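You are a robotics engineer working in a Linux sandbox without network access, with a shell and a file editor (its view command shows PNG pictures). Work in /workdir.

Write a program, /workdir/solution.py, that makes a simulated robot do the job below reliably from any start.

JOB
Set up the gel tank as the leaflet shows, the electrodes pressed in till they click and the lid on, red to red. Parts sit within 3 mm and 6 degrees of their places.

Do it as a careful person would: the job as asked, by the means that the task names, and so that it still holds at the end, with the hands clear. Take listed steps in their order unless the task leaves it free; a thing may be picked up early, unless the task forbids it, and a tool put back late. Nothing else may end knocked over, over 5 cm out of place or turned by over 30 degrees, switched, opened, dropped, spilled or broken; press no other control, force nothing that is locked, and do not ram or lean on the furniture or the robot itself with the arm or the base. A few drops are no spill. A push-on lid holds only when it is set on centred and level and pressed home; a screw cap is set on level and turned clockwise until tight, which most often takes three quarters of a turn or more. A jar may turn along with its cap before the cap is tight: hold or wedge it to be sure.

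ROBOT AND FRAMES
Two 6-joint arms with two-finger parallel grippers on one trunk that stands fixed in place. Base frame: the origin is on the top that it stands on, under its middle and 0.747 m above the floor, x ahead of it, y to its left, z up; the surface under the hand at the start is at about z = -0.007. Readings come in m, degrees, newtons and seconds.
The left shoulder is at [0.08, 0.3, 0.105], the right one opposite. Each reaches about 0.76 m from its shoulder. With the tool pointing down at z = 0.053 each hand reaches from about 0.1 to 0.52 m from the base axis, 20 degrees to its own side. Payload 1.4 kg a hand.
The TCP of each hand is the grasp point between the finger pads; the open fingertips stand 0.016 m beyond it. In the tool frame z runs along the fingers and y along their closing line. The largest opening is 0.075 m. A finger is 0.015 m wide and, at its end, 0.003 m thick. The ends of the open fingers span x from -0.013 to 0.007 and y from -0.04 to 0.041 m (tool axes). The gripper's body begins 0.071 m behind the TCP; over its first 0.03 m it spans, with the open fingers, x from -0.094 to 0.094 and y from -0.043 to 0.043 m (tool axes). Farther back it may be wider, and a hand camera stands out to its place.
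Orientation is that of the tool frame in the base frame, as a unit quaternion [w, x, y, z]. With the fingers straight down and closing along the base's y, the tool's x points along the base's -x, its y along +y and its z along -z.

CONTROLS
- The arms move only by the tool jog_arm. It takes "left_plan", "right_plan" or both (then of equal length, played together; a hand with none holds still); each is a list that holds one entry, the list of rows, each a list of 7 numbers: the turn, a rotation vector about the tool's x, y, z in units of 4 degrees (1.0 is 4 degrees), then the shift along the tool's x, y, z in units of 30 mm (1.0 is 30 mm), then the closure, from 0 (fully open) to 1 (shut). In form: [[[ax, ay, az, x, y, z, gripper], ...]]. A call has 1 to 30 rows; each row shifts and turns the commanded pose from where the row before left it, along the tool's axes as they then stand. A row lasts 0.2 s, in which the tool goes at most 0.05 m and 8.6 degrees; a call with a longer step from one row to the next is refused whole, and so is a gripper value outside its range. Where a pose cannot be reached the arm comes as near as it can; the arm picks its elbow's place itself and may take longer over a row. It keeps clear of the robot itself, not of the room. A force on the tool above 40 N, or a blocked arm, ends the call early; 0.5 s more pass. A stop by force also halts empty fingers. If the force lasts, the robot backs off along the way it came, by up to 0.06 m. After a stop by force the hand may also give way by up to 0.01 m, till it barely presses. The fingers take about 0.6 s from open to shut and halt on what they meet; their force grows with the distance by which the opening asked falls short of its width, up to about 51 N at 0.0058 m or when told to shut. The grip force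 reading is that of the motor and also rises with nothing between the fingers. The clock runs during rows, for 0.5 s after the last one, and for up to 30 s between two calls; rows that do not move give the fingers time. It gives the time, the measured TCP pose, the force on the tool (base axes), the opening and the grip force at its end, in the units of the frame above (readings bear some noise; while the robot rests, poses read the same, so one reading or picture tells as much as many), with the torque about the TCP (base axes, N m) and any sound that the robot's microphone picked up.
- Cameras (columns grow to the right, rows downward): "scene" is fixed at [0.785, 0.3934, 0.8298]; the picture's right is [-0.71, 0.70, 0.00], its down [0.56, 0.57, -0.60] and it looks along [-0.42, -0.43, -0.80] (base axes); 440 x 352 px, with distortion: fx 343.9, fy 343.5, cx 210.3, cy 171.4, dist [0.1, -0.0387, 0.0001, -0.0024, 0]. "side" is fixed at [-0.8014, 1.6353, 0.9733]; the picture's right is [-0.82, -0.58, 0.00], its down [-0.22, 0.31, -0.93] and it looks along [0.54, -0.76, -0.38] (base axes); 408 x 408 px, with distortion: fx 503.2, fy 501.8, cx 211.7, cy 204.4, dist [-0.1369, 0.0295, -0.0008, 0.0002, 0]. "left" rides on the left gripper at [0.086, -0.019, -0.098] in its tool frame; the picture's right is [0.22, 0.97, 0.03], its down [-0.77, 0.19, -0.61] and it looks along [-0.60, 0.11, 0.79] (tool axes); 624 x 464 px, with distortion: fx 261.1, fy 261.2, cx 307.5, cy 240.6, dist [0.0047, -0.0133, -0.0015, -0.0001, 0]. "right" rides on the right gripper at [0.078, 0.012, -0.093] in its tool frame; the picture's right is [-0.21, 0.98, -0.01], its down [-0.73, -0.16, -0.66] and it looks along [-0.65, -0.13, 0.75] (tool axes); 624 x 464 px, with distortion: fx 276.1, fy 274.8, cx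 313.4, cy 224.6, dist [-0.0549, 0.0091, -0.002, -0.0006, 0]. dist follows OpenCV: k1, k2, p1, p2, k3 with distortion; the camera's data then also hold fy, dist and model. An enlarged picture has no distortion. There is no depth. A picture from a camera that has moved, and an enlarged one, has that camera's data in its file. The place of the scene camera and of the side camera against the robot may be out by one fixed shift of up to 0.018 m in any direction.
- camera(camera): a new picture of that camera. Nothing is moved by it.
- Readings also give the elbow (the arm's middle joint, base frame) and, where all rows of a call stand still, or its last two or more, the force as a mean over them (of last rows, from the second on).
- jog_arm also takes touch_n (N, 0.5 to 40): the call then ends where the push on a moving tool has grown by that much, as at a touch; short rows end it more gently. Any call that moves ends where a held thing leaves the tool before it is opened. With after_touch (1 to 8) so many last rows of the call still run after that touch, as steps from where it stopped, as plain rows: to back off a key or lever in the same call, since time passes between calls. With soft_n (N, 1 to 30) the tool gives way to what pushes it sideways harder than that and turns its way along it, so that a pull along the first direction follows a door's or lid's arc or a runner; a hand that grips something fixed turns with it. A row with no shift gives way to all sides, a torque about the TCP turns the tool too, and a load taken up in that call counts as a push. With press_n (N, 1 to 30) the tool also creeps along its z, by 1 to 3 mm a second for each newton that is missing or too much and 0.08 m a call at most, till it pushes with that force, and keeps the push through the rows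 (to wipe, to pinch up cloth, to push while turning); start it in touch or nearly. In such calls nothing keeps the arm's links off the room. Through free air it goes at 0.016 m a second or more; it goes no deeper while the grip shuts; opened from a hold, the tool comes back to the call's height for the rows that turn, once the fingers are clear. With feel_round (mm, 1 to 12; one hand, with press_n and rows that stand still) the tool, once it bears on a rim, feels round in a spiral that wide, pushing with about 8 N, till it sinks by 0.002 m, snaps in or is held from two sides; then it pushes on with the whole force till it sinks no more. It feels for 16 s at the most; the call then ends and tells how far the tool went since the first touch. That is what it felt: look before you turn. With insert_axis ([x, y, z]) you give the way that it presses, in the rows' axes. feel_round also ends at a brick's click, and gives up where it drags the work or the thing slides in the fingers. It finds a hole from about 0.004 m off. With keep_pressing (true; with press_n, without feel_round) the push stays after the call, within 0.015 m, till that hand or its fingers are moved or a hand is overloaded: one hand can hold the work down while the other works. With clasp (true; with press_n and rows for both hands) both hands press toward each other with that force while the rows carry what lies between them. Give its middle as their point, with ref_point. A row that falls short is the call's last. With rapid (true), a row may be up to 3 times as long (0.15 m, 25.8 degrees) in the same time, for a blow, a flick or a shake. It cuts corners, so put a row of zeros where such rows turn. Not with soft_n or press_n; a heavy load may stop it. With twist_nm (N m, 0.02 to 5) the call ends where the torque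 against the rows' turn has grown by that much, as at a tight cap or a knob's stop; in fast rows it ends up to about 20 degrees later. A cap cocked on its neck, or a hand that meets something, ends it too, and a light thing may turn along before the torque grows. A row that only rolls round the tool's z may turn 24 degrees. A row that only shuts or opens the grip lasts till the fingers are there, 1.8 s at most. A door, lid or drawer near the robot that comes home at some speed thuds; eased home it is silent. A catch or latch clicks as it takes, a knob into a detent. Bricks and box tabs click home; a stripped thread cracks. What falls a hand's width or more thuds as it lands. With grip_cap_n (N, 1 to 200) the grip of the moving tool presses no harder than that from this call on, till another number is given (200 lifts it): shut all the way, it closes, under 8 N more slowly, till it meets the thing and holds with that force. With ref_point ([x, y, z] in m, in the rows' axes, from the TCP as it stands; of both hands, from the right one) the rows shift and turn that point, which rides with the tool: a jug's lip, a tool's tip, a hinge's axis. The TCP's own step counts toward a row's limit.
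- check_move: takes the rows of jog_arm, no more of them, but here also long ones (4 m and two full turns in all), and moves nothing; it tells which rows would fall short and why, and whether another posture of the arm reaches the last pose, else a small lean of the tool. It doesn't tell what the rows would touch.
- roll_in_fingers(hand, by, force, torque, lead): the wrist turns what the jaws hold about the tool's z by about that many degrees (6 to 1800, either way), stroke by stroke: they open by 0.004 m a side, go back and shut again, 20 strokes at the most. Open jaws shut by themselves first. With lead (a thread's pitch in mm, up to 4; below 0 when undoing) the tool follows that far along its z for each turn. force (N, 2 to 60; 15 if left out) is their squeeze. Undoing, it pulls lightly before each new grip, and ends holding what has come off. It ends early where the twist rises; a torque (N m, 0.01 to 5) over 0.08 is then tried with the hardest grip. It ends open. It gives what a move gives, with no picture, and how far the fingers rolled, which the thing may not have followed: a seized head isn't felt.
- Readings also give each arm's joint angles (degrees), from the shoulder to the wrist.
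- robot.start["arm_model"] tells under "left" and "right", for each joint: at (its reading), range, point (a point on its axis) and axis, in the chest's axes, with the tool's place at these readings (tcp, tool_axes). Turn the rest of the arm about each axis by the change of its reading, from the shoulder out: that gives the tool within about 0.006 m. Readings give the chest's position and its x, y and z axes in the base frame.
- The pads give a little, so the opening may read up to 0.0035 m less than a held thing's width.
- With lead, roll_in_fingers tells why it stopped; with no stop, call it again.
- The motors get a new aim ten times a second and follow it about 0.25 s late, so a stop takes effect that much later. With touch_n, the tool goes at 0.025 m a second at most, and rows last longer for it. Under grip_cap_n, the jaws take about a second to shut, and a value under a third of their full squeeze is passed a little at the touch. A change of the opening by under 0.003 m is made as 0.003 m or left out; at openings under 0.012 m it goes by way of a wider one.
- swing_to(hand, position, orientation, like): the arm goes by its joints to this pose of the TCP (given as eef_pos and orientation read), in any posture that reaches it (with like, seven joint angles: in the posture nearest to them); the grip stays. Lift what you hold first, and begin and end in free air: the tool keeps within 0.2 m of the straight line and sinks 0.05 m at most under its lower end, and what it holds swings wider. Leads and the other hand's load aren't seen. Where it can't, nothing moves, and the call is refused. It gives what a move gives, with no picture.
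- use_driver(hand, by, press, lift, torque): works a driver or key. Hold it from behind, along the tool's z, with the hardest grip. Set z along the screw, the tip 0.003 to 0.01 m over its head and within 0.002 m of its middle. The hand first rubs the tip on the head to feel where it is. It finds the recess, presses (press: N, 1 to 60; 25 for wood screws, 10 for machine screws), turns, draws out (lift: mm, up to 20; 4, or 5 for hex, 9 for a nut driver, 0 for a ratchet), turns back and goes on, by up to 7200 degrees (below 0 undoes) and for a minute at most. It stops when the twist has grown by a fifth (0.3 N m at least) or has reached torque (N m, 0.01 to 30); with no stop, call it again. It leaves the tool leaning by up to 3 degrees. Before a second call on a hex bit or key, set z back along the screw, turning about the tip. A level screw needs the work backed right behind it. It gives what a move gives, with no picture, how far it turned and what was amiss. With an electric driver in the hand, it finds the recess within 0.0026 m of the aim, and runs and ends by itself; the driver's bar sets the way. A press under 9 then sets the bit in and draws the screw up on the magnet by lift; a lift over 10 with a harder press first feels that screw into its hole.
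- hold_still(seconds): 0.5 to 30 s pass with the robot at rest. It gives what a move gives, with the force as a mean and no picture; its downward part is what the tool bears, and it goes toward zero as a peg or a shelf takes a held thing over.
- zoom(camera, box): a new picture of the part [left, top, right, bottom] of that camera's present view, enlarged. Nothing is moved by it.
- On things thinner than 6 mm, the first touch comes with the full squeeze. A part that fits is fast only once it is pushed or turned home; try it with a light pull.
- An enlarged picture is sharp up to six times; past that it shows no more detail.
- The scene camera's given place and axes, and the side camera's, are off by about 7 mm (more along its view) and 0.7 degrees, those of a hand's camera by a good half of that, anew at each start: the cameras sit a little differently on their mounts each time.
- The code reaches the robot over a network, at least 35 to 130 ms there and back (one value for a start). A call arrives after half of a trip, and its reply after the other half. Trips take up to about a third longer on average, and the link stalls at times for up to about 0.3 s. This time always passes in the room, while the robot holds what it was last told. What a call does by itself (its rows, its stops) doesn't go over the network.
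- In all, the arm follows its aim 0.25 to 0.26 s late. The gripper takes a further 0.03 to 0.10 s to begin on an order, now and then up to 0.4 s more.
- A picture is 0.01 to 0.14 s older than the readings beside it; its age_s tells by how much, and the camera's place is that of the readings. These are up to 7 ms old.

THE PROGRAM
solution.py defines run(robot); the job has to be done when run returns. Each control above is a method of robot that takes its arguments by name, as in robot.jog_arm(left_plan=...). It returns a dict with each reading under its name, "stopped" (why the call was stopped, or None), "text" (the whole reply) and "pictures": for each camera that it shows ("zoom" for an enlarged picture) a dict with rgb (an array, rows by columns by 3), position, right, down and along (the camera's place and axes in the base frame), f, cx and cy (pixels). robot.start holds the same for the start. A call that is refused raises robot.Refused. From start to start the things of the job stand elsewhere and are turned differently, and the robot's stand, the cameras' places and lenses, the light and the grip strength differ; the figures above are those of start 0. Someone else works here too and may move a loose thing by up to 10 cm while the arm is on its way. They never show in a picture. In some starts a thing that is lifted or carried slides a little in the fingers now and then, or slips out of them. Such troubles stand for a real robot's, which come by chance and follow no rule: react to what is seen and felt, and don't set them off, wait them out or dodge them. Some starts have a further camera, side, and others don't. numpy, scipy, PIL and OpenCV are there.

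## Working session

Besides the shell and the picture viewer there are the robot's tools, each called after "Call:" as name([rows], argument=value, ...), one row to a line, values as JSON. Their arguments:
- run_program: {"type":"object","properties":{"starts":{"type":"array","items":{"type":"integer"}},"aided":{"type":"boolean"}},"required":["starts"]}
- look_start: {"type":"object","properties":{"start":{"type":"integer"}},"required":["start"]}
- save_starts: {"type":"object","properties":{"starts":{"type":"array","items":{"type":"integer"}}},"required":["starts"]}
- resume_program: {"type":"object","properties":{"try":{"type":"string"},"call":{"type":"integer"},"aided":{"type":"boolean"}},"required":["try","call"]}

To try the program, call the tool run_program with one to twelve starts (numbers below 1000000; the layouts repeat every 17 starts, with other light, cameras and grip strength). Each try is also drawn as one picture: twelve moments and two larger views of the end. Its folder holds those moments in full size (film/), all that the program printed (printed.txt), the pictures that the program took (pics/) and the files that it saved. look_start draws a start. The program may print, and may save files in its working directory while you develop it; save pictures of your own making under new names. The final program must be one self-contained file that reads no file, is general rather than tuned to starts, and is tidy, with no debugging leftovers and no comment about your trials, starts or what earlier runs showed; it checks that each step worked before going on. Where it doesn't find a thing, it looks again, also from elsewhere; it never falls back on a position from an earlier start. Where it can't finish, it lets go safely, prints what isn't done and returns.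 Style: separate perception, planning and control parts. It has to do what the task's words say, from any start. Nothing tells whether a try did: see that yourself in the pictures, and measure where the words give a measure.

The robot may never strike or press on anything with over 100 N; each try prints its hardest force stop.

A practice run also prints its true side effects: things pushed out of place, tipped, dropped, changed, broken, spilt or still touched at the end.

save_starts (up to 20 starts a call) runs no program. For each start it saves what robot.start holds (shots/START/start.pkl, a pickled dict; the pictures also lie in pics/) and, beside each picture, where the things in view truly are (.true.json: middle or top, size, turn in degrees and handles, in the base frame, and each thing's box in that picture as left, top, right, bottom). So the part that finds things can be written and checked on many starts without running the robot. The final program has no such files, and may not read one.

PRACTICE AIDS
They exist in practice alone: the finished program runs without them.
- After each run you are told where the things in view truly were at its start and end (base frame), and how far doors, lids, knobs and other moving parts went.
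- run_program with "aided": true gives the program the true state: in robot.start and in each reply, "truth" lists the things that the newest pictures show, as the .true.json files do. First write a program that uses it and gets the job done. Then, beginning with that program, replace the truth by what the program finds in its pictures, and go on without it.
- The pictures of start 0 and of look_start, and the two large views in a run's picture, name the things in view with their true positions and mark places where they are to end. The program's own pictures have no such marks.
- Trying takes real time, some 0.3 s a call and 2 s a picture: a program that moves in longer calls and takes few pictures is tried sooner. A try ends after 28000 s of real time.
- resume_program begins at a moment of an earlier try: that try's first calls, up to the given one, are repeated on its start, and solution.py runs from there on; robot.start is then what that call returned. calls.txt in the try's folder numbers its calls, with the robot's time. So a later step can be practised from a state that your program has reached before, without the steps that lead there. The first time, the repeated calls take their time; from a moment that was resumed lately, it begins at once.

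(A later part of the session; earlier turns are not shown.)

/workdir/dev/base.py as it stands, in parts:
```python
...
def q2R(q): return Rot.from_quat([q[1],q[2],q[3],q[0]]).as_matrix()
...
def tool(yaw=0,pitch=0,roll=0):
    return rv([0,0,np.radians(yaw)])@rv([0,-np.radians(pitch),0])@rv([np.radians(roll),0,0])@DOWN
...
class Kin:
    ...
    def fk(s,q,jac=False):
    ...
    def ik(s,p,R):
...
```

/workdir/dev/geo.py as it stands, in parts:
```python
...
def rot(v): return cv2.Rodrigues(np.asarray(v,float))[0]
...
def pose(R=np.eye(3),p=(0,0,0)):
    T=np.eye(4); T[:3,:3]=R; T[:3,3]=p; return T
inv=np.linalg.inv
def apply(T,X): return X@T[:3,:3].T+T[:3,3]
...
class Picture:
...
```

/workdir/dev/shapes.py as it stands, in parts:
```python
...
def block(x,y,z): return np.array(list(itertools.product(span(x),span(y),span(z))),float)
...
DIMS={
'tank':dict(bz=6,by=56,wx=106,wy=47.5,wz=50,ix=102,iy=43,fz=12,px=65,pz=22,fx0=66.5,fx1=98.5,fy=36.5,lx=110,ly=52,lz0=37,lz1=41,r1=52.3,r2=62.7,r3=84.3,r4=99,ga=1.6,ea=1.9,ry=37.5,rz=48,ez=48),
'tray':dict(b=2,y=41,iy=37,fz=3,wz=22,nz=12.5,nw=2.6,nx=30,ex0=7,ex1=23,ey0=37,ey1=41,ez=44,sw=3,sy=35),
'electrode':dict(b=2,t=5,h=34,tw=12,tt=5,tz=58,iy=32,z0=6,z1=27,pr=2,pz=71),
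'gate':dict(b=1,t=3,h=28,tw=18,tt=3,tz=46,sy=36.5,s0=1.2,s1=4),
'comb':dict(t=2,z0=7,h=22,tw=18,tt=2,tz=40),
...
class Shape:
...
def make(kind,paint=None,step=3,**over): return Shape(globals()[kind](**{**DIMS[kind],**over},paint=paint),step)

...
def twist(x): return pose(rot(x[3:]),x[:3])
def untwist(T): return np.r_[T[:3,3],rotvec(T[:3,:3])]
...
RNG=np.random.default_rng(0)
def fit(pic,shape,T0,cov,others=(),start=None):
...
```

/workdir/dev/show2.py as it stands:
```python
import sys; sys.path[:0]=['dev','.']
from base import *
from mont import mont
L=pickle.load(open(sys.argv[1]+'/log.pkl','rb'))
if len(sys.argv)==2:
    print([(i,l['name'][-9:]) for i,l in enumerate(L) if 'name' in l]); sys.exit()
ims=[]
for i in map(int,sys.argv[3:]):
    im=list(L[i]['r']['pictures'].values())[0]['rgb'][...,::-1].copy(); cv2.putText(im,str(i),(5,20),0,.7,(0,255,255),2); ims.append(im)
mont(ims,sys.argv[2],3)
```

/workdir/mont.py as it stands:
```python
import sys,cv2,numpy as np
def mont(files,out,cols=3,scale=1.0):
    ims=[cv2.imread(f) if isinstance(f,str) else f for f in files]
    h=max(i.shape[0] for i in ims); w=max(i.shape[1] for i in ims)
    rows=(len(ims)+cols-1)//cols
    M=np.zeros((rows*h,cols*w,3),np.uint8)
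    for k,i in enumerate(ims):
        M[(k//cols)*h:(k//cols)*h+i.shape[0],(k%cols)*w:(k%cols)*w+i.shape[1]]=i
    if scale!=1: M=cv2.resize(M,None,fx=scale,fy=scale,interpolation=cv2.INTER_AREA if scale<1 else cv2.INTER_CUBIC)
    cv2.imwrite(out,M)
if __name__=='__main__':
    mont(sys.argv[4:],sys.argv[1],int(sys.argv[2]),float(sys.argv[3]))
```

```bash
cd /workdir && export OMP_NUM_THREADS=1 && python3 dev/show2.py runs/005_start0 && ls runs/004_start15/pics/*.png | wc -l && python3 mont.py tmp/a.png 3 0.8 $(ls runs/004_start15/pics/*.png | sed -n '5p;9p;13p;17p;22p;27p;32p;37p;42p')
```

```text
[(2, 'gel tank'), (5, 'gel tank'), (8, 'gel tank'), (11, 'gel tank'), (14, 'gel tank'), (17, 'gel tank'), (20, 'gel tank'), (24, 'ting gate'), (27, 'ting gate'), (30, 'ting gate'), (33, 'ting gate'), (36, 'ting gate'), (39, 'ting gate'), (42, 'ting gate'), (46, ' gel comb'), (49, ' gel comb'), (52, ' gel comb'), (55, ' gel comb'), (58, ' gel comb'), (61, ' gel comb'), (64, ' gel comb'), (68, ' gel comb'), (71, ' gel comb'), (74, ' gel comb'), (77, ' gel comb'), (80, ' gel comb'), (83, ' gel comb'), (86, ' gel comb'), (90, ' gel comb'), (93, ' gel comb'), (96, ' gel comb'), (99, ' gel comb'), (102, ' gel comb'), (105, ' gel comb'), (108, ' gel comb'), (114, 'electrode'), (117, 'electrode'), (120, 'electrode'), (123, 'electrode'), (126, 'electrode'), (129, 'electrode'), (132, 'electrode'), (136, 'electrode'), (139, 'electrode'), (142, 'electrode'), (145, 'electrode'), (148, 'electrode'), (151, 'electrode'), (154, 'electrode'), (157, ' tank lid'), (161, 'gel tank'), (164, 'gel tank'), (167, 'gel tank'), (170, 'gel tank'), (173, 'gel tray'), (174, 'gel tray'), (175, 'ting gate'), (176, 'ting gate'), (177, 'ing gate2'), (178, 'ing gate2'), (179, ' gel comb'), (180, ' gel comb'),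 (181, ' gel comb'), (182, ' gel comb'), (183, ' gel comb'), (184, ' gel comb'), (185, ' tank lid'), (186, ' tank lid'), (187, 'electrode'), (188, 'electrode'), (189, 'electrode'), (190, 'electrode'), (191, 'k leaflet'), (192, 'k leaflet'), (193, 'kit board'), (194, 'kit board'), (195, 'gel tank'), (196, 'gel tank')]
45
```

View /workdir/tmp/a.png

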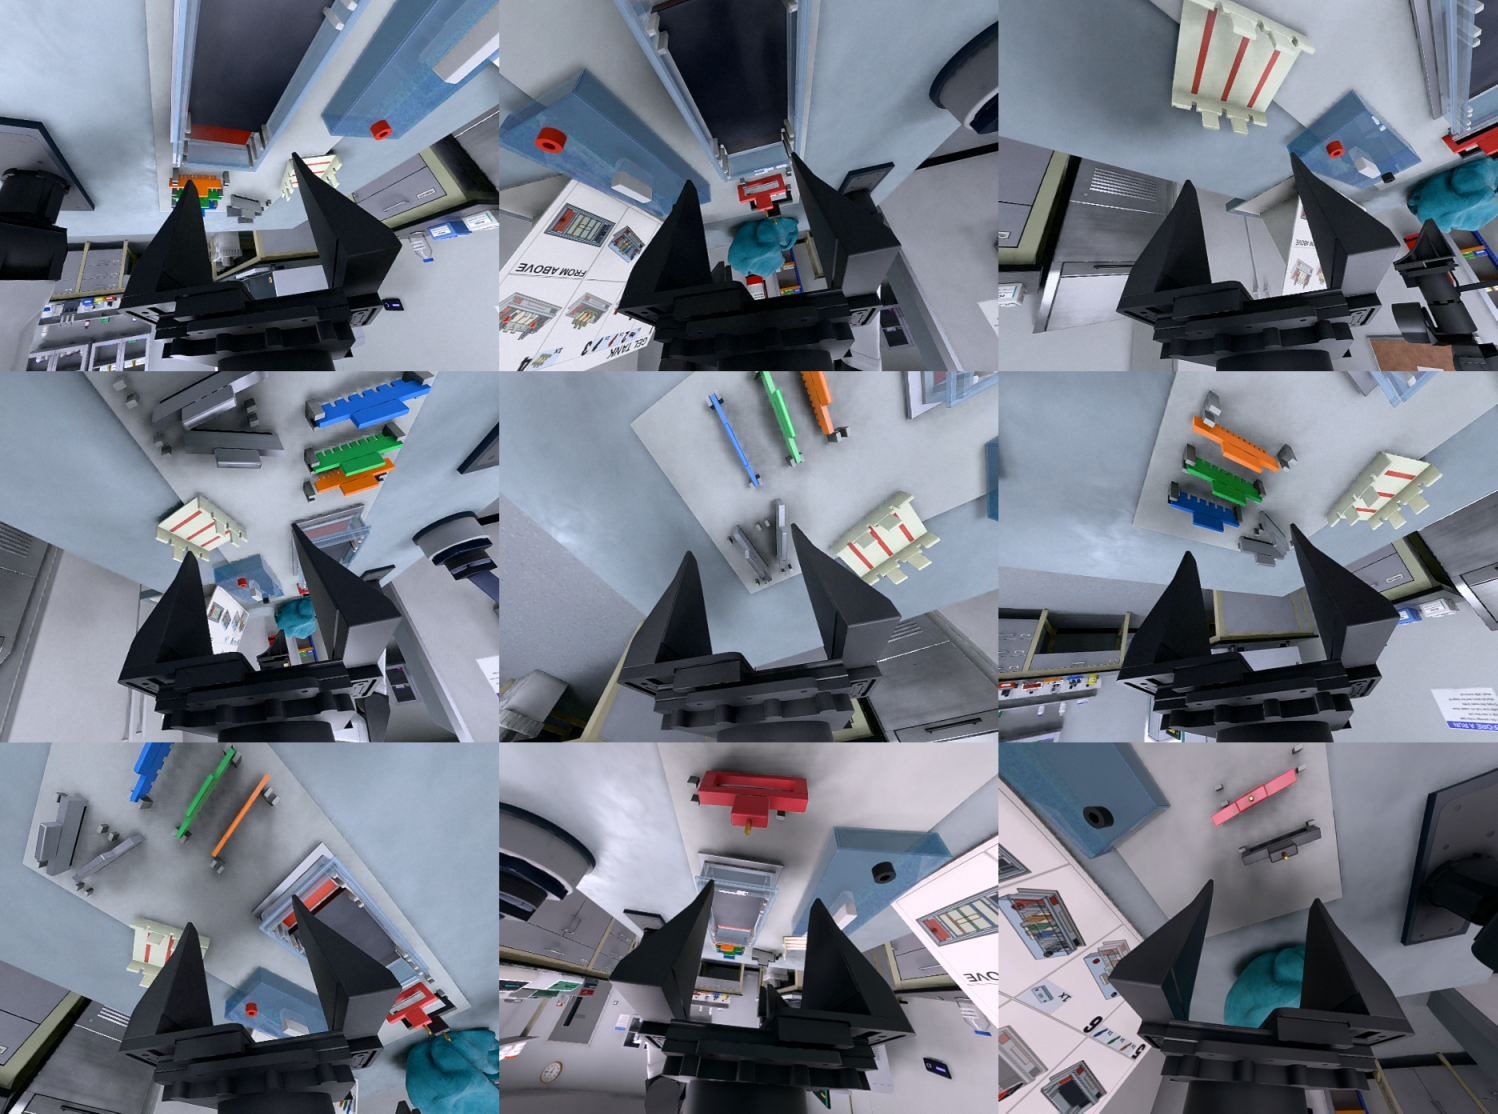

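```bash
cd /workdir && export OMP_NUM_THREADS=1 && cat > dev/camerr.py <<'EOF'
import sys; sys.path[:0]=['dev','.']
from shapes import *
from base import q2R,Kin
import shapes,pickle,time
from mont import mont
KEY={'gel tank lid':'lid','gel tank':'tank','gel tray':'tray','electrode':'electrode','casting gate':'gate','gel comb':'comb'}
def skew(p): return np.cross(np.eye(3),p)
def adj(T):
    R=T[:3,:3]; return np.block([[R,skew(T[:3,3])@R],[0*R,R]])
run=sys.argv[1]; st=int(run.split('start')[1])
L=pickle.load(open(f'runs/{run}/log.pkl','rb')); S0=pickle.load(open(f'shots/{st}/start.pkl','rb'))
TT=L[-1]['r'].get('truth') if L[-1]['kind'] not in('pic','move') else None
if TT is None:
    TT=json.load(open(f'shots/{st}/pics/000_scene.true.json'))['things']
sc=[t for t in TT if t['name']=='gel tank lid'][0]['size'][0]/.22
sol=[]
for t in TT:
    k=[v for n,v in KEY.items() if t['name'].endswith(n)]
    if not k: continue
    k=k[0]; T=pose(rot([0,0,np.radians(t['yaw'])]),np.r_[t['centre'][:2],t['centre'][2]-t['size'][2]/2]/sc*1e3)
    sol+=[(p,apply(T,v)) for p,v in getattr(shapes,k)(**DIMS[k],paint=t['name'].split()[0])]
W=Shape(sol,3); out=[];ims=[];last={}
F={}
for side in('left','right'):
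    P=Picture(S0['pictures'][side]); sh=make('fingers',.075,2); sh.smooth[:]=True
    o=fit(P,sh,inv(P.read)@pose(q2R(S0[side+'_orientation']),S0[side+'_eef_pos']),np.diag([.005]*3+[.005]*3)**2); F[side]=o.T; print(side,o.quality,(untwist(inv(inv(P.read)@pose(q2R(S0[side+'_orientation']),S0[side+'_eef_pos']))@o.T)*1e3).round(1))
for i,l in enumerate(L):
    if l['kind']!='pic' or l['cam']!=l['side'] or l['side'] not in l['r']['pictures']: continue
    if run=='005_start10' and i>92: break
    P=Picture(l['r']['pictures'][l['side']]); tool=pose(l['R'],l['p']); best=None; side=l['side']
    for k in range(7):
        e=last.get(side,np.zeros(6))*(k%2==0)+(k>1)*RNG.normal(size=6)*([.004]*3+[.03]*3)
        if k>=5: e=eb
        tl=tool@twist(e); T=F[side]@inv(tl); T[:3,3]/=sc; ts=tl.copy(); ts[:3,3]/=sc; A=adj(ts)
        o=fit(P,W,T,A@np.diag(np.array([.005]*3+[.035]*3)*(.5 if k>=5 else 1))**2@A.T,[(make('fingers',l['w']),F[side])])
        if o and (best is None or o.quality>best.quality):
            best=o; T=o.T.copy(); T[:3,3]*=sc; eb=untwist(inv(tool)@inv(T)@F[side])
    if best.quality>.45: last[side]=eb
    B=np.kron(np.eye(2),l['R'])@eb*([1e3]*3+[57.3]*3)
    print(i,side[0],np.delete(l['q'],2).round(0),'q%.2f'%best.quality,int(best.weight.sum()),'tool',(eb*([1e3]*3+[57.3]*3)).round(1),'base',B.round(1))
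    out.append(dict(i=i,side=side,q=np.radians(np.delete(l['q'],2)),e=eb,tool=tool,quality=best.quality,n=best.weight.sum(),info=A.T@best.info@A))
pickle.dump(out,open(f'tmp/err_{run}.pkl','wb'))
EOF
(python3 -c "import numpy as np; np.set_printoptions(suppress=True,linewidth=200); exec(open('dev/camerr.py').read())" 004_start15 > tmp/e1.txt 2>&1 &
python3 -c "import numpy as np; np.set_printoptions(suppress=True,linewidth=200); exec(open('dev/camerr.py').read())" 005_start0 > tmp/e2.txt 2>&1; wait); cat tmp/e1.txt; awk 'NR%2==1' tmp/e2.txt
```

```text
left 0.5424110398126226 [ 6.1  1.7 -6.3 -3.6  4.1  7.2]
right 0.5623646834672729 [-5.9 -3.3  0.2  5.  -2.3 -7.3]
1 r [ 47.   8.  98.  78. 110. 101.] q0.53 205 tool [-2.7 -1.   2.5  1.7  0.4  1.3] base [ 1.2 -3.3 -1.5 -0.4  1.2 -1.8]
3 r [ 22.   9. 100.  73.  81.  76.] q0.55 184 tool [-2.2  0.5 -0.3  1.5  0.7  1.6] base [ 1.7 -1.5 -0.1 -0.5  1.8 -1.3]
5 r [ 44.   5. 101.  60. 105.  47.] q0.47 276 tool [ 1.3 -4.4  2.3  1.   1.4  1.3] base [-0.7 -4.4 -2.6 -0.4  1.4 -1.6]
7 r [ 44.   6. 101.  53.  89.  -2.] q0.58 309 tool [ 5.1 -1.7  1.4  0.1  2.   1.2] base [-1.7 -4.3 -3.1 -1.2  1.6 -1.2]
9 r [ 45.  10.  96.  61.  75. -49.] q0.54 254 tool [ 7.5  1.2 -0.2 -1.1  1.3  2.1] base [-0.4 -7.2 -2.4 -1.5  1.6 -1.6]
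11 r [ 48.  15.  89.  79.  70. -99.] q0.56 290 tool [ 4.4  4.7  0.1 -0.9  0.4  1.9] base [ 0.8 -6.2 -1.6 -1.5  0.5 -1.5]
13 r [ 70.  16.  92.  75. 100. -77.] q0.59 267 tool [ 4.9  5.   4.1 -1.6  0.6  1.3] base [ 1.8 -7.2 -3.2 -1.5  0.3 -1.6]
15 r [ 9. 26. 76. 59. 90. -2.] q0.75 321 tool [ 2.8  0.5  0.9 -0.3  0.9  1.1] base [-2.4  0.  -1.8  0.5  1.  -0.9]
17 r [ 10.  31.  67.  68.  75. -49.] q0.62 331 tool [ 4.3  0.6  0.1 -0.6  0.6  2. ] base [-2.5 -3.2 -1.6  0.1  1.3 -1.6]
19 r [ 30.  37.  62.  83. 100. -81.] q0.48 255 tool [ 4.   3.1  2.8 -0.6 -0.1  1.7] base [-1.3 -5.2 -2.1  0.   0.3 -1.8]
21 r [-8.  9. 98. 54. 90. -3.] q0.61 333 tool [ 2.1  2.1  1.9 -0.7  0.8  1.4] base [-1.2  2.1 -2.5  1.2  0.6 -1.1]
23 r [ -7.  12.  93.  62.  75. -49.] q0.55 254 tool [ 2.7  1.   0.2 -0.7  0.1  2.1] base [-2.5 -1.  -1.1  0.9  1.  -1.7]
25 r [ -5.  17.  87.  79.  70. -99.] q0.56 186 tool [ 2.9  2.  -0.1  0.  -0.8  1.9] base [-1.9 -2.8 -0.9  0.8  0.7 -1.8]
27 r [ 17.  18.  89.  75. 100. -78.] q0.43 206 tool [ 2.7  2.9  1.3 -0.5 -0.1  1.5] base [-2.6 -3.1 -0.9  0.1  0.2 -1.5]
29 r [-12. -16. 120.  62. 104.  44.] q0.59 247 tool [2.3 1.6 0.6 0.2 1.7 1.4] base [ 0.4  2.5 -1.3  1.7  0.6 -1.4]
31 r [-29.  13.  96.  80.  86.  29.] q0.61 264 tool [ 1.3  2.5  1.6 -1.2  0.   1.1] base [ 1.4  2.6 -1.4  0.5 -0.9 -1.3]
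33 r [-12. -15. 120.  55.  89.  -3.] q0.52 291 tool [ 1.5  0.9  1.4 -0.8  1.   1.9] base [-0.8  1.  -1.9  1.5  0.8 -1.5]
35 r [-11.  22.  84.  84.  90.  -3.] q0.52 318 tool [-0.5  1.  -0.9 -0.5  0.3  1.6] base [ 0.8  0.9  0.8  0.3  0.3 -1.7]
37 r [-10. -10. 116.  62.  75. -49.] q0.47 236 tool [ 1.9  1.9  1.5 -0.8 -0.1  1.8] base [-2.2  0.6 -2.1  1.1  0.8 -1.5]
39 r [  7.  17.  91.  81.  96. -34.] q0.50 282 tool [ 0.3 -0.1  1.2 -0.7  0.1  1.6] base [-0.3 -0.4 -1.1  0.3  0.3 -1.7]
41 r [ -7.  -6. 112.  77.  71. -99.] q0.51 218 tool [ 1.7  1.8  1.  -0.1 -0.9  1.6] base [-1.8 -1.2 -1.5  0.9  0.6 -1.5]
43 r [ 23.  -2. 112.  74.  99. -68.] q0.40 238 tool [ 3.7  1.2  1.1 -0.6 -0.2  1.4] base [-1.1 -3.9 -0.4  0.1  0.4 -1.4]
45 r [  8. -18. 122.  62. 104.  44.] q0.51 311 tool [2.7 0.5 0.7 0.4 1.2 1.4] base [-1.5  1.8 -1.6  0.8  0.9 -1.5]
47 r [-10.  11.  98.  79.  86.  29.] q0.58 372 tool [-0.4  2.9 -1.1 -0.1  1.   1.6] base [ 2.3  1.9  1.   0.5  0.9 -1.6]
49 r [  7. -16. 122.  55.  89.  -3.] q0.51 274 tool [ 2.5 -0.4  1.2 -0.3  1.1  1.9] base [-1.9 -0.7 -2.   0.7  1.2 -1.7]
51 r [ 9. 20. 88. 82. 90. -3.] q0.54 311 tool [-0.9 -0.5 -0.1 -0.3  0.7  1.7] base [ 1.  -0.3 -0.1 -0.1  0.7 -1.8]
53 r [ 10. -12. 118.  62.  75. -50.] q0.50 241 tool [ 3.3  1.5  0.6 -0.7  0.2  1.6] base [-2.8 -1.8 -1.7  0.4  1.2 -1.3]
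55 r [ 28.  15.  94.  79.  95. -33.] q0.52 240 tool [ 2.5  0.3  1.9 -0.2  0.3  1.9] base [-1.6 -2.3 -1.5 -0.3  0.1 -1.9]
57 r [ 13.  -7. 114.  76.  71. -98.] q0.51 230 tool [ 2.8  2.5 -0.8 -0.3 -0.3  1.6] base [-1.3 -3.6 -0.2 -0.   0.9 -1.4]
59 r [ 44.  -3. 114.  73.  99. -67.] q0.47 246 tool [ 4.9  2.8  1.9 -0.8  0.4  1.4] base [-0.8 -5.8 -1.1 -0.5  0.4 -1.5]
63 l [ 40.   5. 102.  75.  70. -97.] q0.51 226 tool [ 4.2  1.7  0.   0.7 -0.3  2.3] base [ 4.   1.5 -1.4 -0.3  0.2 -2.4]
65 l [ 64.   7. 102.  74.  99. -73.] q0.50 230 tool [ 4.5  2.1  3.   1.3 -0.2  2.8] base [ 5.1  1.8 -2.2  1.2  1.3 -2.6]
67 l [ 37.   2. 106.  59.  75. -49.] q0.51 167 tool [2.3 1.8 1.6 0.7 0.8 2.7] base [ 1.7  1.7 -2.3  0.9 -0.2 -2.8]
69 l [ 34.  -2. 110.  52.  89.  -3.] q0.52 218 tool [ 2.3  2.7  1.1 -0.1  1.5  2.8] base [ 0.1  3.2 -1.8  1.8  0.5 -2.6]
71 l [ 33.  -4. 112.  58. 104.  44.] q0.60 361 tool [ 1.7  2.5  1.4 -0.8  1.6  3.2] base [-1.6  2.1 -1.9  1.4  1.9 -2.8]
73 l [19. 23. 82. 83. 85. 32.] q0.59 309 tool [-1.7 -0.3 -0.5 -0.5  1.2  2.8] base [ 1.8  0.1  0.2 -0.2  1.2 -2.9]
75 l [ 34.  -3. 110.  75. 110.  98.] q0.69 245 tool [ 0.4  1.7  1.5 -1.4  0.2  3. ] base [-1.4  0.8 -1.5  0.9  2.2 -2.3]
77 l [  8.  -0. 110.  73.  81.  71.] q0.61 166 tool [ 2.3  0.8  0.4 -0.6  0.4  2.9] base [-1.8 -1.7 -0.  -0.3  0.3 -3. ]
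79 l [56. 31. 69. 60. 89. -2.] q0.54 224 tool [3.2 7.  3.6 0.2 2.1 2.8] base [ 5.   5.2 -4.5  2.2  0.4 -2.7]
81 l [ 57.  30.  72.  65. 104.  46.] q0.52 256 tool [-0.1  4.9  4.4 -1.2  2.   3.3] base [ 2.3  4.6 -4.1  2.6  1.6 -2.7]
83 l [40. 32. 69. 81. 80. 80.] q0.62 284 tool [-2.3  1.9  1.8 -1.5  0.9  2.7] base [ 0.2  2.7 -2.2  0.2  1.4 -2.9]
left 0.5381665409323184 [ 2.9 -1.  -1.6 -0.7 -2.5  8.5]
1 r [43. 12. 94. 74. 95. 98.] q0.29 197 tool [ 6.4  4.5  5.4 -5.9  0.3 -0.6] base [ 0.2  7.5 -5.9  3.6 -4.6  1.1]
7 r [42. 14. 92. 72. 93. 47.] q0.15 249 tool [-4.   2.2 -9.4 -4.1  1.4  0.7] base [ 3.5  1.9  9.7  4.3  1.  -0.4]
13 r [ 46.  18.  87.  72.  86. -49.] q0.54 265 tool [-18.9   6.2  -5.    4.1  -4.2  -1.6] base [-7.7 17.8  6.6  4.5 -3.9  1.3]
19 r [ 65.  18.  92.  72. 109. -80.] q0.53 213 tool [-23.7  -7.5 -13.    5.3  -1.8   0.8] base [-17.8  21.2   4.4   5.4  -1.5   1. ]
26 r [-18.  22.  88.  73.  71.  81.] q0.47 320 tool [-7.4 -3.5 -6.4 -6.3 -0.4 -3.5] base [-4.9 -8.4  3.5 -1.6 -7.   1.2]
32 r [-1. 25. 76. 73. 90. -1.] q0.66 246 tool [ 0.3 -3.7 -1.2 -0.5 -7.2 -1. ] base [-0.5 -3.7  1.2  0.5 -7.2  1.1]
38 r [  3.  26.  76.  79.  85. -97.] q0.54 175 tool [ 0.9 -1.1 -4.9  6.9 -0.  -1.6] base [ 1.3 -1.2  4.8  1.3 -6.9  1. ]
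45 r [ -6.  -4. 111.  73.  95.  97.] q0.62 306 tool [-2.7  0.8 -6.4 -6.6  1.  -1. ] base [ 0.2 -2.3  6.6 -0.5 -6.5  1.6]
51 r [ -8.  -2. 110.  70.  93.  46.] q0.59 333 tool [-4.3 -4.  -3.4 -5.5 -4.2 -0.7] base [-0.8 -5.6  3.7 -0.1 -6.9  1.1]
57 r [ -3.   1. 106.  69.  87. -49.] q0.44 201 tool [ 1.6 -3.7 -3.4  4.6 -5.2 -1.5] base [ 1.4 -3.9  3.3  0.5 -7.   1.1]
63 r [ 22.   4. 110.  71. 109. -74.] q0.37 260 tool [-6.1  2.6 -3.3  5.9 -3.2  0.9] base [-3.5  6.5  1.1  3.9 -5.5  1.1]
70 r [-17.   1. 112.  72.  71.  74.] q0.51 349 tool [-6.2 -3.3 -6.9 -6.  -1.2 -3.3] base [-3.5 -8.1  4.4 -1.4 -6.8  1.1]
76 r [  6.   2. 106.  67.  90.  -2.] q0.50 307 tool [-0.7  0.8 -3.1 -0.4 -6.9 -1.2] base [ 0.3  0.8  3.1  1.4 -6.8  1.2]
82 r [ 12.   3. 105.  72.  85. -97.] q0.51 239 tool [-3.3 -1.8 -6.8  7.  -0.1 -1.7] base [ 0.8  3.2  7.   2.4 -6.7  1.1]
89 r [ 10.  -7. 115.  72.  95.  97.] q0.35 315 tool [ 3.6  5.2  0.3 -3.  -1.9  1.9] base [ 5.   3.8 -0.5 -1.7 -3.3 -1.6]
95 r [  8.  -4. 113.  68.  93.  46.] q0.50 294 tool [ 0.1  1.3 -4.1 -5.6 -4.2 -0.7] base [ 0.4  1.3  4.1  1.8 -6.7  1.2]
101 r [ 13.  -2. 110.  68.  87. -49.] q0.45 181 tool [-3.9  1.5 -4.   4.8 -5.3 -1.4] base [ 0.3  3.9  4.3  2.4 -6.8  1. ]
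107 r [ 39.   2. 112.  72. 109. -73.] q0.40 268 tool [-15.    2.8  -6.5   6.2  -2.9   1.2] base [-9.  13.9  1.   5.1 -4.6  1. ]
116 l [ 66.   9. 104.  72. 109. -74.] q0.49 252 tool [-2.2  4.9 -2.9 -0.9  1.6  1.6] base [ 0.7 -5.7  2.   0.7 -1.4 -1.8]
122 l [ 38.   7. 100.  68.  90.  -4.] q0.46 214 tool [-1.  -1.6 -0.5 -1.8 -0.8  2.2] base [-0.3 -1.8  0.6  1.  -1.9 -2. ]
128 l [ 36.  -3. 110.  73.  95.  94.] q0.56 350 tool [ 1.2 -0.4  0.   1.3 -1.9  1.6] base [-0.3 -1.3 -0.1  1.1 -2.  -1.7]
135 l [ 38.  -4. 111.  73.  85. -93.] q0.45 200 tool [ 0.   3.3 -2.7 -0.5  1.2  2.2] base [ 2.7 -2.   2.7  0.4 -1.3 -2.2]
141 l [ 34.  -1. 108.  70.  87. -48.] q0.45 180 tool [-1.4  0.3 -2.2 -1.9  0.7  2.1] base [ 0.5 -1.2  2.3  0.9 -2.  -2. ]
147 l [ 23.  -7. 114.  69.  93.  42.] q0.55 357 tool [ 1.5 -0.8 -1.3 -0.6 -1.9  1.9] base [-1.2 -1.3  1.2  1.3 -1.6 -1.8]
153 l [ -0.  -6. 119.  75.  72.  67.] q0.60 195 tool [ 0.3  1.6  2.   0.9 -2.2  2.6] base [-1.8 -0.3 -1.8  1.4 -2.4 -2.1]
160 l [22. 45. 49. 88. 71. 77.] q0.54 384 tool [-0.3  0.7  1.8  0.3 -1.8  2.1] base [-0.7  0.1 -1.8  1.  -1.9 -1.8]
166 l [ 24.  42.  55.  87.  71. 118.] q0.42 259 tool [ 0.3  0.5  0.8  1.4 -1.2  2. ] base [-0.6 -0.6 -0.6  0.9 -1.8 -1.8]
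```

```bash
cd /workdir && export OMP_NUM_THREADS=1 && python3 -c "import numpy as np; np.set_printoptions(suppress=True,linewidth=200); exec(open('dev/camerr.py').read())" 005_start10 > tmp/e3.txt 2>&1; cat > dev/regr.py <<'EOF'
import sys; sys.path[:0]=['dev','.']
from shapes import *
from base import Kin
import pickle
from scipy.optimize import least_squares
np.set_printoptions(suppress=True,linewidth=200)
for run in ['004_start15','005_start0','005_start10']:
    S0=pickle.load(open(f"shots/{run.split('start')[1]}/start.pkl",'rb'))
    for side in('right','left'):
        D=[d for d in pickle.load(open(f'tmp/err_{run}.pkl','rb')) if d['side']==side and d['quality']>.42]; K=Kin(S0,side)
        def pred(x,d):
            p0,R0=K.fk(d['q']); p,R=K.fk(d['q']+x[:6])
            return untwist(inv(pose(R0,p0))@pose(rot(x[9:12]),x[6:9])@pose(R,p)@twist(x[12:18]))
        sd=np.array([.001]*3+[.004]*3)
        for name,pr in (('J',[.05]*6+[1e-7]*12),('J+b',[.05]*6+[.03]*3+[1e-7]*9),('J+t',[.05]*6+[1e-7]*6+[.03]*3+[1e-7]*3),('J+b+t',[.05]*6+[.03]*3+[1e-7]*3+[.005]*3+[.01]*3),('all',[.05]*6+[.03]*3+[.02]*3+[.005]*3+[.01]*3)):
            pr=np.array(pr)
            f=lambda z:np.r_[np.concatenate([(pred(z*pr,d)-d['e'])/sd for d in D]),z]
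            r=least_squares(f,np.zeros(18),loss='soft_l1',f_scale=2); x=r.x*pr; E=r.fun[:-18].reshape(-1,6)*sd*([1e3]*3+[57.3]*3)
            print(run,side,len(D),name,'res',(1.48*np.median(np.abs(E),0)).round(2),'dq',np.degrees(x[:6]).round(1),'b',(x[6:9]*1e3).round(1),np.degrees(x[9:12]).round(1),'t',(x[12:15]*1e3).round(1),np.degrees(x[15:]).round(1))
            if name=='J+b':
                q=np.radians(np.delete(S0[side+'_joint angles'],2)); print('   at start',np.degrees(q).round(0),(pred(x,dict(q=q))*([1e3]*3+[57.3]*3)).round(1))
EOF
python3 dev/regr.py
```

```text
004_start15 right 29 J res [1.49 1.24 1.   0.55 0.39 0.23] dq [-0.6  0.4 -0.1  0.6 -0.4  1.1] b [ 0. -0. -0.] [-0. -0.  0.] t [ 0.  0. -0.] [ 0.  0. -0.]
004_start15 right 29 J+b res [1.2  0.6  0.79 0.37 0.43 0.23] dq [-0.2 -0.3 -0.9  2.1 -0.4  1.4] b [ 3.9 -1.3 -7.1] [-0. -0.  0.] t [ 0.  0. -0.] [ 0.  0. -0.]
   at start [ 0. 26. 74. 82. 90.  0.] [ 1.4 -0.3  0.3 -0.4  0.9  1.6]
004_start15 right 29 J+t res [1.37 1.46 1.14 0.53 0.39 0.23] dq [-0.6  0.5  0.   0.3 -0.4  1. ] b [ 0. -0. -0.] [-0. -0.  0.] t [ 0.5  1.1 -1.4] [0. 0. 0.]
004_start15 right 29 J+b+t res [0.43 0.47 0.72 0.41 0.41 0.25] dq [-0.2 -0.2 -0.   1.1 -0.6  1.3] b [ 4.2 -1.7 -5.2] [-0. -0.  0.] t [ 0.5  0.6 -2.8] [0.2 0.1 0. ]
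004_start15 right 29 all res [0.55 0.56 0.89 0.18 0.24 0.19] dq [-0.3  0.6 -0.   1.1 -0.9  1.3] b [ 6.2 -2.2 -7.2] [-0.1 -0.9 -0. ] t [ 0.6  0.5 -2.8] [0.3 0.2 0. ]
004_start15 left 11 J res [1.89 1.91 0.77 0.48 0.34 0.19] dq [-0.4  1.2 -0.9  1.1 -0.3 -3.3] b [ 0. -0.  0.] [ 0.  0. -0.] t [ 0. -0. -0.] [-0.  0.  0.]
004_start15 left 11 J+b res [1.67 0.99 0.97 0.36 0.41 0.16] dq [-0.2  0.2  1.2  0.1 -0.3 -3.1] b [ 4.9 -2.6  4.3] [ 0. -0.  0.] t [ 0. -0. -0.] [-0.  0.  0.]
   at start [ 0. 25. 76. 80. 90.  0.] [0.1 0.3 1.  0.3 1.5 2.8]
004_start15 left 11 J+t res [1.1  0.77 0.74 0.38 0.38 0.15] dq [-0.6  1.3 -1.3  1.4 -0.3 -3.5] b [ 0. -0.  0.] [ 0. -0. -0.] t [ 1.8 -1.5  1. ] [-0.  0.  0.]
004_start15 left 11 J+b+t res [0.59 0.65 0.91 0.3  0.31 0.16] dq [-0.5  0.4  0.5  0.4 -0.3 -3.2] b [ 3.5 -2.5  1.1] [ 0. -0.  0.] t [ 1.1 -0.9 -1.3] [-0.2  0.2  0.1]
004_start15 left 11 all res [0.59 0.65 0.75 0.19 0.23 0.24] dq [-0.4 -0.6  1.1  0.  -0.9 -3.1] b [ 4.9 -0.  -2.4] [1.  0.3 0. ] t [ 0.8 -0.6 -1.8] [-0.2  0.3  0.1]
005_start0 right 26 J res [4.75 3.36 5.58 0.27 0.32 0.2 ] dq [-0.4 -5.9  4.9 -5.6 -0.9 -1.5] b [-0. -0. -0.] [-0. -0. -0.] t [-0. -0. -0.] [-0. -0.  0.]
005_start0 right 26 J+b res [0.89 0.28 0.91 0.26 0.28 0.19] dq [-0.2 -0.2 -0.6 -5.9 -0.8 -1.3] b [-27.3  -2.8   0.3] [ 0. -0. -0.] t [ 0. -0. -0.] [-0. -0.  0.]
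   at start [ 0. 26. 72. 83. 90.  0.] [ 0.3 -2.6 -0.5 -0.8 -6.7 -1.2]
005_start0 right 26 J+t res [3.36 3.19 2.48 0.29 0.28 0.2 ] dq [  0.1  -3.5  12.4 -15.6  -0.8  -1. ] b [-0. -0.  0.] [-0. -0. -0.] t [ -3.8  -0.6 -42.8] [-0. -0. -0.]
005_start0 right 26 J+b+t res [0.63 0.45 0.88 0.26 0.23 0.2 ] dq [-0.1 -0.  -0.8 -5.8 -0.8 -1.2] b [-27.8  -3.4   0.3] [ 0. -0. -0.] t [ 0.7 -0.4 -0.1] [-0.  -0.1 -0. ]
005_start0 right 26 all res [0.62 0.4  0.77 0.27 0.22 0.18] dq [ 0.1  0.3 -0.9 -5.8 -0.5 -1.2] b [-26.5  -2.1   2.1] [ 0.4 -0.3 -0.2] t [ 0.7 -0.2  0.1] [-0.1 -0.2 -0. ]
005_start0 left 19 J res [3.04 1.16 0.65 0.29 0.27 0.21] dq [ 0.9 -0.5  0.3 -0.7  1.6 -1. ] b [-0. -0. -0.] [ 0. -0.  0.] t [-0. -0. -0.] [ 0. -0.  0.]
005_start0 left 19 J+b res [1.25 1.2  0.85 0.3  0.23 0.23] dq [-0.  -0.1  0.6 -1.4  1.6 -1.9] b [-4.6 -3.9  3.1] [ 0. -0. -0.] t [ 0. -0. -0.] [ 0. -0.  0.]
   at start [ 0. 26. 72. 83. 90.  0.] [ 1.1  2.3 -0.7 -1.6 -0.9  1.9]
005_start0 left 19 J+t res [1.41 1.38 0.64 0.35 0.24 0.21] dq [ 1.  -0.4  1.4 -1.9  1.6 -0.9] b [-0. -0. -0.] [ 0. -0.  0.] t [ 0.4 -0.1 -5.5] [ 0. -0.  0.]
005_start0 left 19 J+b+t res [0.85 0.42 0.75 0.3  0.19 0.25] dq [-0.1 -0.1 -0.2 -0.6  1.6 -1.9] b [-4.9 -4.1 -1.8] [ 0. -0.  0.] t [ 0.7 -1.  -1.8] [ 0.1 -0.1  0.1]
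005_start0 left 19 all res [0.71 0.73 0.51 0.29 0.16 0.22] dq [-0.   0.5 -0.1 -0.7  1.3 -1.9] b [-3.4 -2.8 -2.2] [ 0.1 -0.6  0. ] t [ 0.7 -0.7 -1.6] [ 0.  -0.2  0.1]
005_start10 right 26 J res [1.11 0.84 0.87 0.28 0.41 0.17] dq [ 0.   0.1 -0.2  0.3  0.3 -0. ] b [-0.  0.  0.] [-0. -0. -0.] t [ 0.  0. -0.] [ 0.  0. -0.]
005_start10 right 26 J+b res [1.16 1.12 0.75 0.27 0.41 0.17] dq [ 0.1  0.3  0.5 -0.6  0.3 -0. ] b [-0.5 -0.2  4. ] [ 0. -0.  0.] t [ 0.  0. -0.] [ 0.  0. -0.]
   at start [ 0. 26. 74. 82. 90.  0.] [-0.2 -0.6 -0.1  0.3  0.2 -0.1]
005_start10 right 26 J+t res [0.46 0.66 0.87 0.27 0.41 0.15] dq [ 0.1  0.3  0.2 -0.3  0.3 -0. ] b [-0. -0.  0.] [ 0. -0. -0.] t [ 0.8  0.7 -2.6] [0. 0. 0.]
005_start10 right 26 J+b+t res [0.67 0.58 0.99 0.26 0.21 0.15] dq [ 0.1  0.4  0.3 -0.6  0.2 -0. ] b [-0.6 -0.6  1.7] [-0. -0.  0.] t [ 0.9  0.7 -2.1] [ 0.1  0.2 -0. ]
005_start10 right 26 all res [0.57 0.64 0.97 0.18 0.19 0.14] dq [ 0.   0.9  0.3 -0.5  0.1 -0.1] b [ 0.1 -0.3  1.3] [ 0.1 -0.5  0. ] t [ 0.9  0.7 -2. ] [ 0.1  0.2 -0. ]Traceback (most recent call last):
  File "/workdir/dev/regr.py", line 18, in <module>
    r=least_squares(f,np.zeros(18),loss='soft_l1',f_scale=2); x=r.x*pr; E=r.fun[:-18].reshape(-1,6)*sd*([1e3]*3+[57.3]*3)
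    return func(*args, **kwargs)
    vector_fun = VectorFunction(
        fun_wrapped,
    ...<6 lines>...
        workers=workers
    )
    self._update_fun()
    ~~~~~~~~~~~~~~~~^^
    self.f = self.fun_wrapped(xp_copy(self.x))
             ~~~~~~~~~~~~~~~~^^^^^^^^^^^^^^^^^
    return np.atleast_1d(self.fun(x))
                         ~~~~~~~~^^^
    return self.f(x, *self.args, **self.kwargs)
           ~~~~~~^^^^^^^^^^^^^^^^^^^^^^^^^^^^^^
  File "/workdir/dev/regr.py", line 17, in <lambda>
    f=lambda z:np.r_[np.concatenate([(pred(z*pr,d)-d['e'])/sd for d in D]),z]
                     ~~~~~~~~~~~~~~^^^^^^^^^^^^^^^^^^^^^^^^^^^^^^^^^^^^^^^
ValueError: need at least one array to concatenate
```

```bash
cd /workdir && export OMP_NUM_THREADS=1
cat > dev/fric.py <<'EOF'
import sys; sys.path[:0]=['dev','.']
from base import *
np.set_printoptions(suppress=True,linewidth=200)
S0=pickle.load(open('shots/0/start.pkl','rb')); print({k:v for k,v in S0['pictures']['right'].items() if k!='rgb'}); print(S0['arm_model']['right']); print({k:v for k,v in S0.items() if k not in('pictures','arm_model','text','truth')})
L=pickle.load(open('runs/003_start0/log.pkl','rb')); K={s:Kin(S0,s) for s in('left','right')}
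prev=None
for l in [l for l in L if l['kind']=='move'][:70]:
    s=l['side']; r=l['r']; qc=K[s].ik(l['cp'],l['cR'])[0]; qm=K[s].ik(np.array(r[s+'_eef_pos']),q2R(r[s+'_orientation']))[0]
    if prev is not None: print('dm',np.degrees(qm-prev).round(2),'lead',np.degrees(qc-qm).round(2))
    prev=qm
EOF
python3 dev/fric.py
```

```text
{'position': array([ 0.3225, -0.2857,  0.2234]), 'right': array([0.2028, 0.9791, 0.0149]), 'down': array([ 0.7433, -0.1638,  0.6485]), 'along': array([ 0.6374, -0.1204, -0.7611]), 'f': 276.1, 'cx': 313.4, 'cy': 224.6, 'fy': 274.8, 'dist': array([-0.0549,  0.0091, -0.002 , -0.0006,  0.    ]), 'model': 'radial', 'age_s': 0.096}
{'at': [0.43, 25.9, 0.0, 71.97, 83.06, 89.69, 0.37], 'range': [[-148.0, 173.0], [-88.0, 118.0], [0.0, 0.0], [2.0, 175.0], [-88.0, 88.0], [2.0, 178.0], [-118.0, 118.0]], 'point': [[0.06, -0.3, -0.0409], [0.08, -0.2998, 0.0], [0.08, -0.2998, 0.0], [0.1953, -0.299, 0.2375], [0.4462, -0.2971, 0.2634], [0.4845, -0.2968, 0.1888], [0.4444, -0.2969, 0.1542]], 'axis': [[0.0, 0.0, 1.0], [-0.0075, 1.0, 0.0], [0.0, 0.0, 0.0], [-0.0075, 1.0, 0.0], [-0.0075, 1.0, 0.0], [-0.9998, -0.0075, 0.0162], [-0.0162, 0.0053, -0.9999]], 'slides': [False, False, False, False, False, False, False], 'tcp': [0.3983, -0.2963, 0.0239], 'tool_axes': [[-0.9999, -0.0011, 0.0162], [-0.001, 1.0, 0.0053], [-0.0162, 0.0053, -0.9999]]}
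{'stopped': None, 't': 0.0, 'left_eef_pos': [0.3964, 0.2969, 0.1305], 'left_orientation': [-0.009, 0.0, 1.0, -0.002], 'left_wrist_force': [-0.1, -0.1, -0.2], 'left_ft_torque': [0.05, 0.01, -0.03], 'left_width': 0.075, 'left_grip_force': 0.1, 'left_joint angles': [0.4, 25.5, 0.0, 72.1, 83.3, 89.8, 0.4], 'left_elbow': [0.1939, 0.2988, 0.3428], 'right_eef_pos': [0.3983, -0.2964, 0.1289], 'right_orientation': [-0.008, -0.001, 1.0, 0.003], 'right_wrist_force': [0.0, 0.3, -0.3], 'right_ft_torque': [0.0, 0.01, -0.03], 'right_width': 0.075, 'right_grip_force': 0.0, 'right_joint angles': [0.4, 25.9, 0.0, 72.0, 83.1, 89.7, 0.4], 'right_elbow': [0.195, -0.2991, 0.343], 'chest position': [0.0001, 0.0002, 0.1051], 'chest axes': [[1.0, 0.0, 0.0], [0.0, 1.0, 0.0], [0.0, 0.0, 1.0]]}
dm [0. 0. 0. 0. 0. 0.] lead [-0.03 -0.    0.   -0.    0.   -0.03]
dm [0. 0. 0. 0. 0. 0.] lead [-0.03 -0.    0.   -0.    0.   -0.03]
dm [ -0.31 -22.75  26.1   -4.73   0.12  -0.08] lead [-0.13 -0.51  0.41  0.56  0.23 -0.25]
dm [ 0.05 -0.03  0.09  0.05  0.11  0.05] lead [-0.18 -0.48  0.32  0.51  0.11 -0.29]
dm [ 0.02 -0.37  0.27  0.09  0.    0.02] lead [-0.2  -0.34  0.27  0.41  0.11 -0.31]
dm [-0.1  -0.28  0.2   0.2  -0.   -0.1 ] lead [-0.1  -0.27  0.3   0.2   0.11 -0.21]
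dm [ 0.02 -0.24  0.32 -0.08  0.    0.02] lead [-0.12 -0.25  0.2   0.27  0.11 -0.23]
dm [ 0.04 -0.26  0.2   0.06  0.    0.04] lead [-0.16 -0.2   0.23  0.21  0.11 -0.27]
dm [ 0.   -0.24  0.27 -0.03  0.    0.  ] lead [-0.16 -0.18  0.18  0.23  0.11 -0.27]
dm [ 0.   -0.2   0.2  -0.01  0.    0.  ] lead [-0.16 -0.2   0.2   0.23  0.11 -0.28]
dm [-0.    0.04 -0.04  0.12 -0.   -0.  ] lead [-0.16 -0.03  0.02  0.12  0.11 -0.27]
dm [-0.    0.02 -0.05  0.02 -0.   -0.  ] lead [-0.16  0.17 -0.15  0.1   0.11 -0.27]
dm [-0.    0.21 -0.15  0.06 -0.   -0.  ] lead [-0.16  0.18 -0.23  0.05  0.11 -0.27]
dm [0. 0. 0. 0. 0. 0.] lead [-0.16  0.39 -0.45  0.06  0.11 -0.27]
dm [-0.    0.15 -0.11 -0.04 -0.   -0.  ] lead [-0.16  0.46 -0.57  0.11  0.11 -0.27]
dm [-0.06  0.42 -0.55  0.01  0.   -0.06] lead [-0.1   0.26 -0.25  0.11  0.11 -0.21]
dm [-0.1   0.1  -0.06  0.08 -0.   -0.1 ] lead [ 0.    0.37 -0.41  0.04  0.11 -0.11]
dm [ 0.1   0.32 -0.22  0.02 -0.   -0.02] lead [-0.09  0.27 -0.42  0.03  0.11 -0.09]
dm [-0.2  -0.02  0.05 -0.02  0.   -0.08] lead [-0.1   0.29 -0.47  0.06  0.11 -0.21]
dm [ 0.02 -0.    0.   -0.   -0.    0.02] lead [-0.32  0.3  -0.47  0.06  0.11 -0.43]
dm [-0.28  0.   -0.07  0.07  0.   -0.28] lead [-0.23  0.29 -0.4  -0.01  0.11 -0.35]
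dm [-0.22  0.05 -0.05  0.    0.   -0.22] lead [-0.21  0.25 -0.35 -0.01  0.11 -0.33]
dm [-0.08 -0.1   0.06 -0.08 -0.   -0.08] lead [-0.33  0.36 -0.42  0.06  0.11 -0.45]
dm [-0.14  0.1  -0.19 -0.02 -0.   -0.26] lead [-0.39  0.26 -0.23  0.08  0.12 -0.39]
dm [-0.08  0.    0.02 -0.02 -0.    0.04] lead [-0.11  0.26 -0.25  0.11  0.12 -0.23]
dm [ 0.08  0.02  0.   -0.02  0.   -0.04] lead [ 0.01  0.24 -0.25  0.13  0.12  0.01]
dm [ 0.1  -0.02  0.05 -0.02  0.    0.1 ] lead [ 0.11  0.26 -0.3   0.15  0.12  0.11]
dm [ 0.1   0.07 -0.14  0.07  0.    0.1 ] lead [ 0.21  0.19 -0.16  0.08  0.12  0.21]
dm [ 0.1   0.08 -0.02  0.05  0.    0.1 ] lead [ 0.31  0.11 -0.14  0.03  0.11  0.31]
dm [ 0.3   0.   -0.07  0.07 -0.    0.3 ] lead [ 0.21  0.11 -0.07 -0.04  0.11  0.21]
dm [ 0.12  0.04  0.   -0.04 -0.    0.12] lead [ 0.29  0.07 -0.07  0.    0.11  0.29]
dm [ 0.24 -0.04  0.05 -0.    0.    0.36] lead [ 0.24  0.11 -0.12  0.01  0.11  0.13]
dm [-0.02 -0.04  0.07 -0.14  0.   -0.02] lead [ 0.26  0.14  0.05 -0.08  0.11  0.15]
dm [ 0.02 -0.02  0.19 -0.28  0.    0.02] lead [ 0.24  0.16  0.1  -0.03  0.11  0.13]
dm [-0.    0.06  0.31 -0.15 -0.   -0.  ] lead [ 0.24  0.08  0.02 -0.11  0.11  0.13]
dm [ 0.18 -0.03  0.28 -0.37  0.    0.18] lead [ 0.06  0.1  -0.02  0.03  0.11 -0.05]
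dm [-0.02 -0.02  0.02 -0.   -0.   -0.02] lead [ 0.08  0.12  0.19 -0.19  0.11 -0.03]
dm [ 0.   -0.01  0.21 -0.2   0.    0.  ] lead [ 0.08  0.12  0.21 -0.22  0.11 -0.03]
dm [-0.02 -0.    0.    0.   -0.   -0.02] lead [ 0.1   0.12 -0.02  0.01  0.11 -0.01]
dm [ 0.   -0.02 -0.    0.02  0.    0.  ] lead [ 0.1   0.15 -0.25  0.22  0.11 -0.01]
dm [ 0.06  0.1  -0.04  0.17 -0.    0.06] lead [ 0.04  0.06 -0.45  0.27  0.12 -0.07]
dm [-0.08  0.03 -0.16  0.02  0.   -0.08] lead [ 0.12  0.04 -0.52  0.48  0.11  0.01]
dm [-0.04 -0.   -0.07  0.19 -0.    0.08] lead [ 0.16  0.05 -0.69  0.52  0.12 -0.07]
dm [ 0.14 -0.11 -0.24  0.12  0.    0.02] lead [ 0.02  0.17 -0.68  0.63  0.11 -0.09]
dm [-0.12  0.02 -0.12  0.21 -0.   -0.  ] lead [ 0.14  0.16 -0.8   0.65  0.11 -0.09]
dm [-0.04 -0.05 -0.22  0.27 -0.   -0.04] lead [ 0.18  0.23 -0.83  0.6   0.11 -0.05]
dm [ 41.96  15.66 -18.76   2.87  -0.3   41.73] lead [ 0.12  0.45 -0.67  0.44  0.42  0.12]
dm [ 0.11  1.01 -6.85  5.84  0.    0.11] lead [ 0.01  1.33 -5.65  4.55  0.42  0.01]
dm [-3.94 10.49  6.45 -5.07 -8.24 -4.71] lead [-0.17 -0.07 -2.67  2.98 -0.54 -0.36]
dm [ 13.89 -23.1   18.63  -7.87   8.41  14.54] lead [ 0.32 -0.28 -3.72  4.68  0.24  0.43]
dm [-51.75 -26.58  22.98   3.71   0.71 -51.07] lead [-0.5   0.46 -3.82  3.93 -0.47 -1.07]
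dm [ 30.45  21.23 -17.26  -3.13  -0.63 -59.64] lead [ 0.04  0.14 -4.14  3.73  0.17 -0.44]
dm [-17.47  -2.05   1.72  -0.35   0.07 131.63] lead [-0.16 -0.11 -3.55  4.06  0.09  0.25]
```

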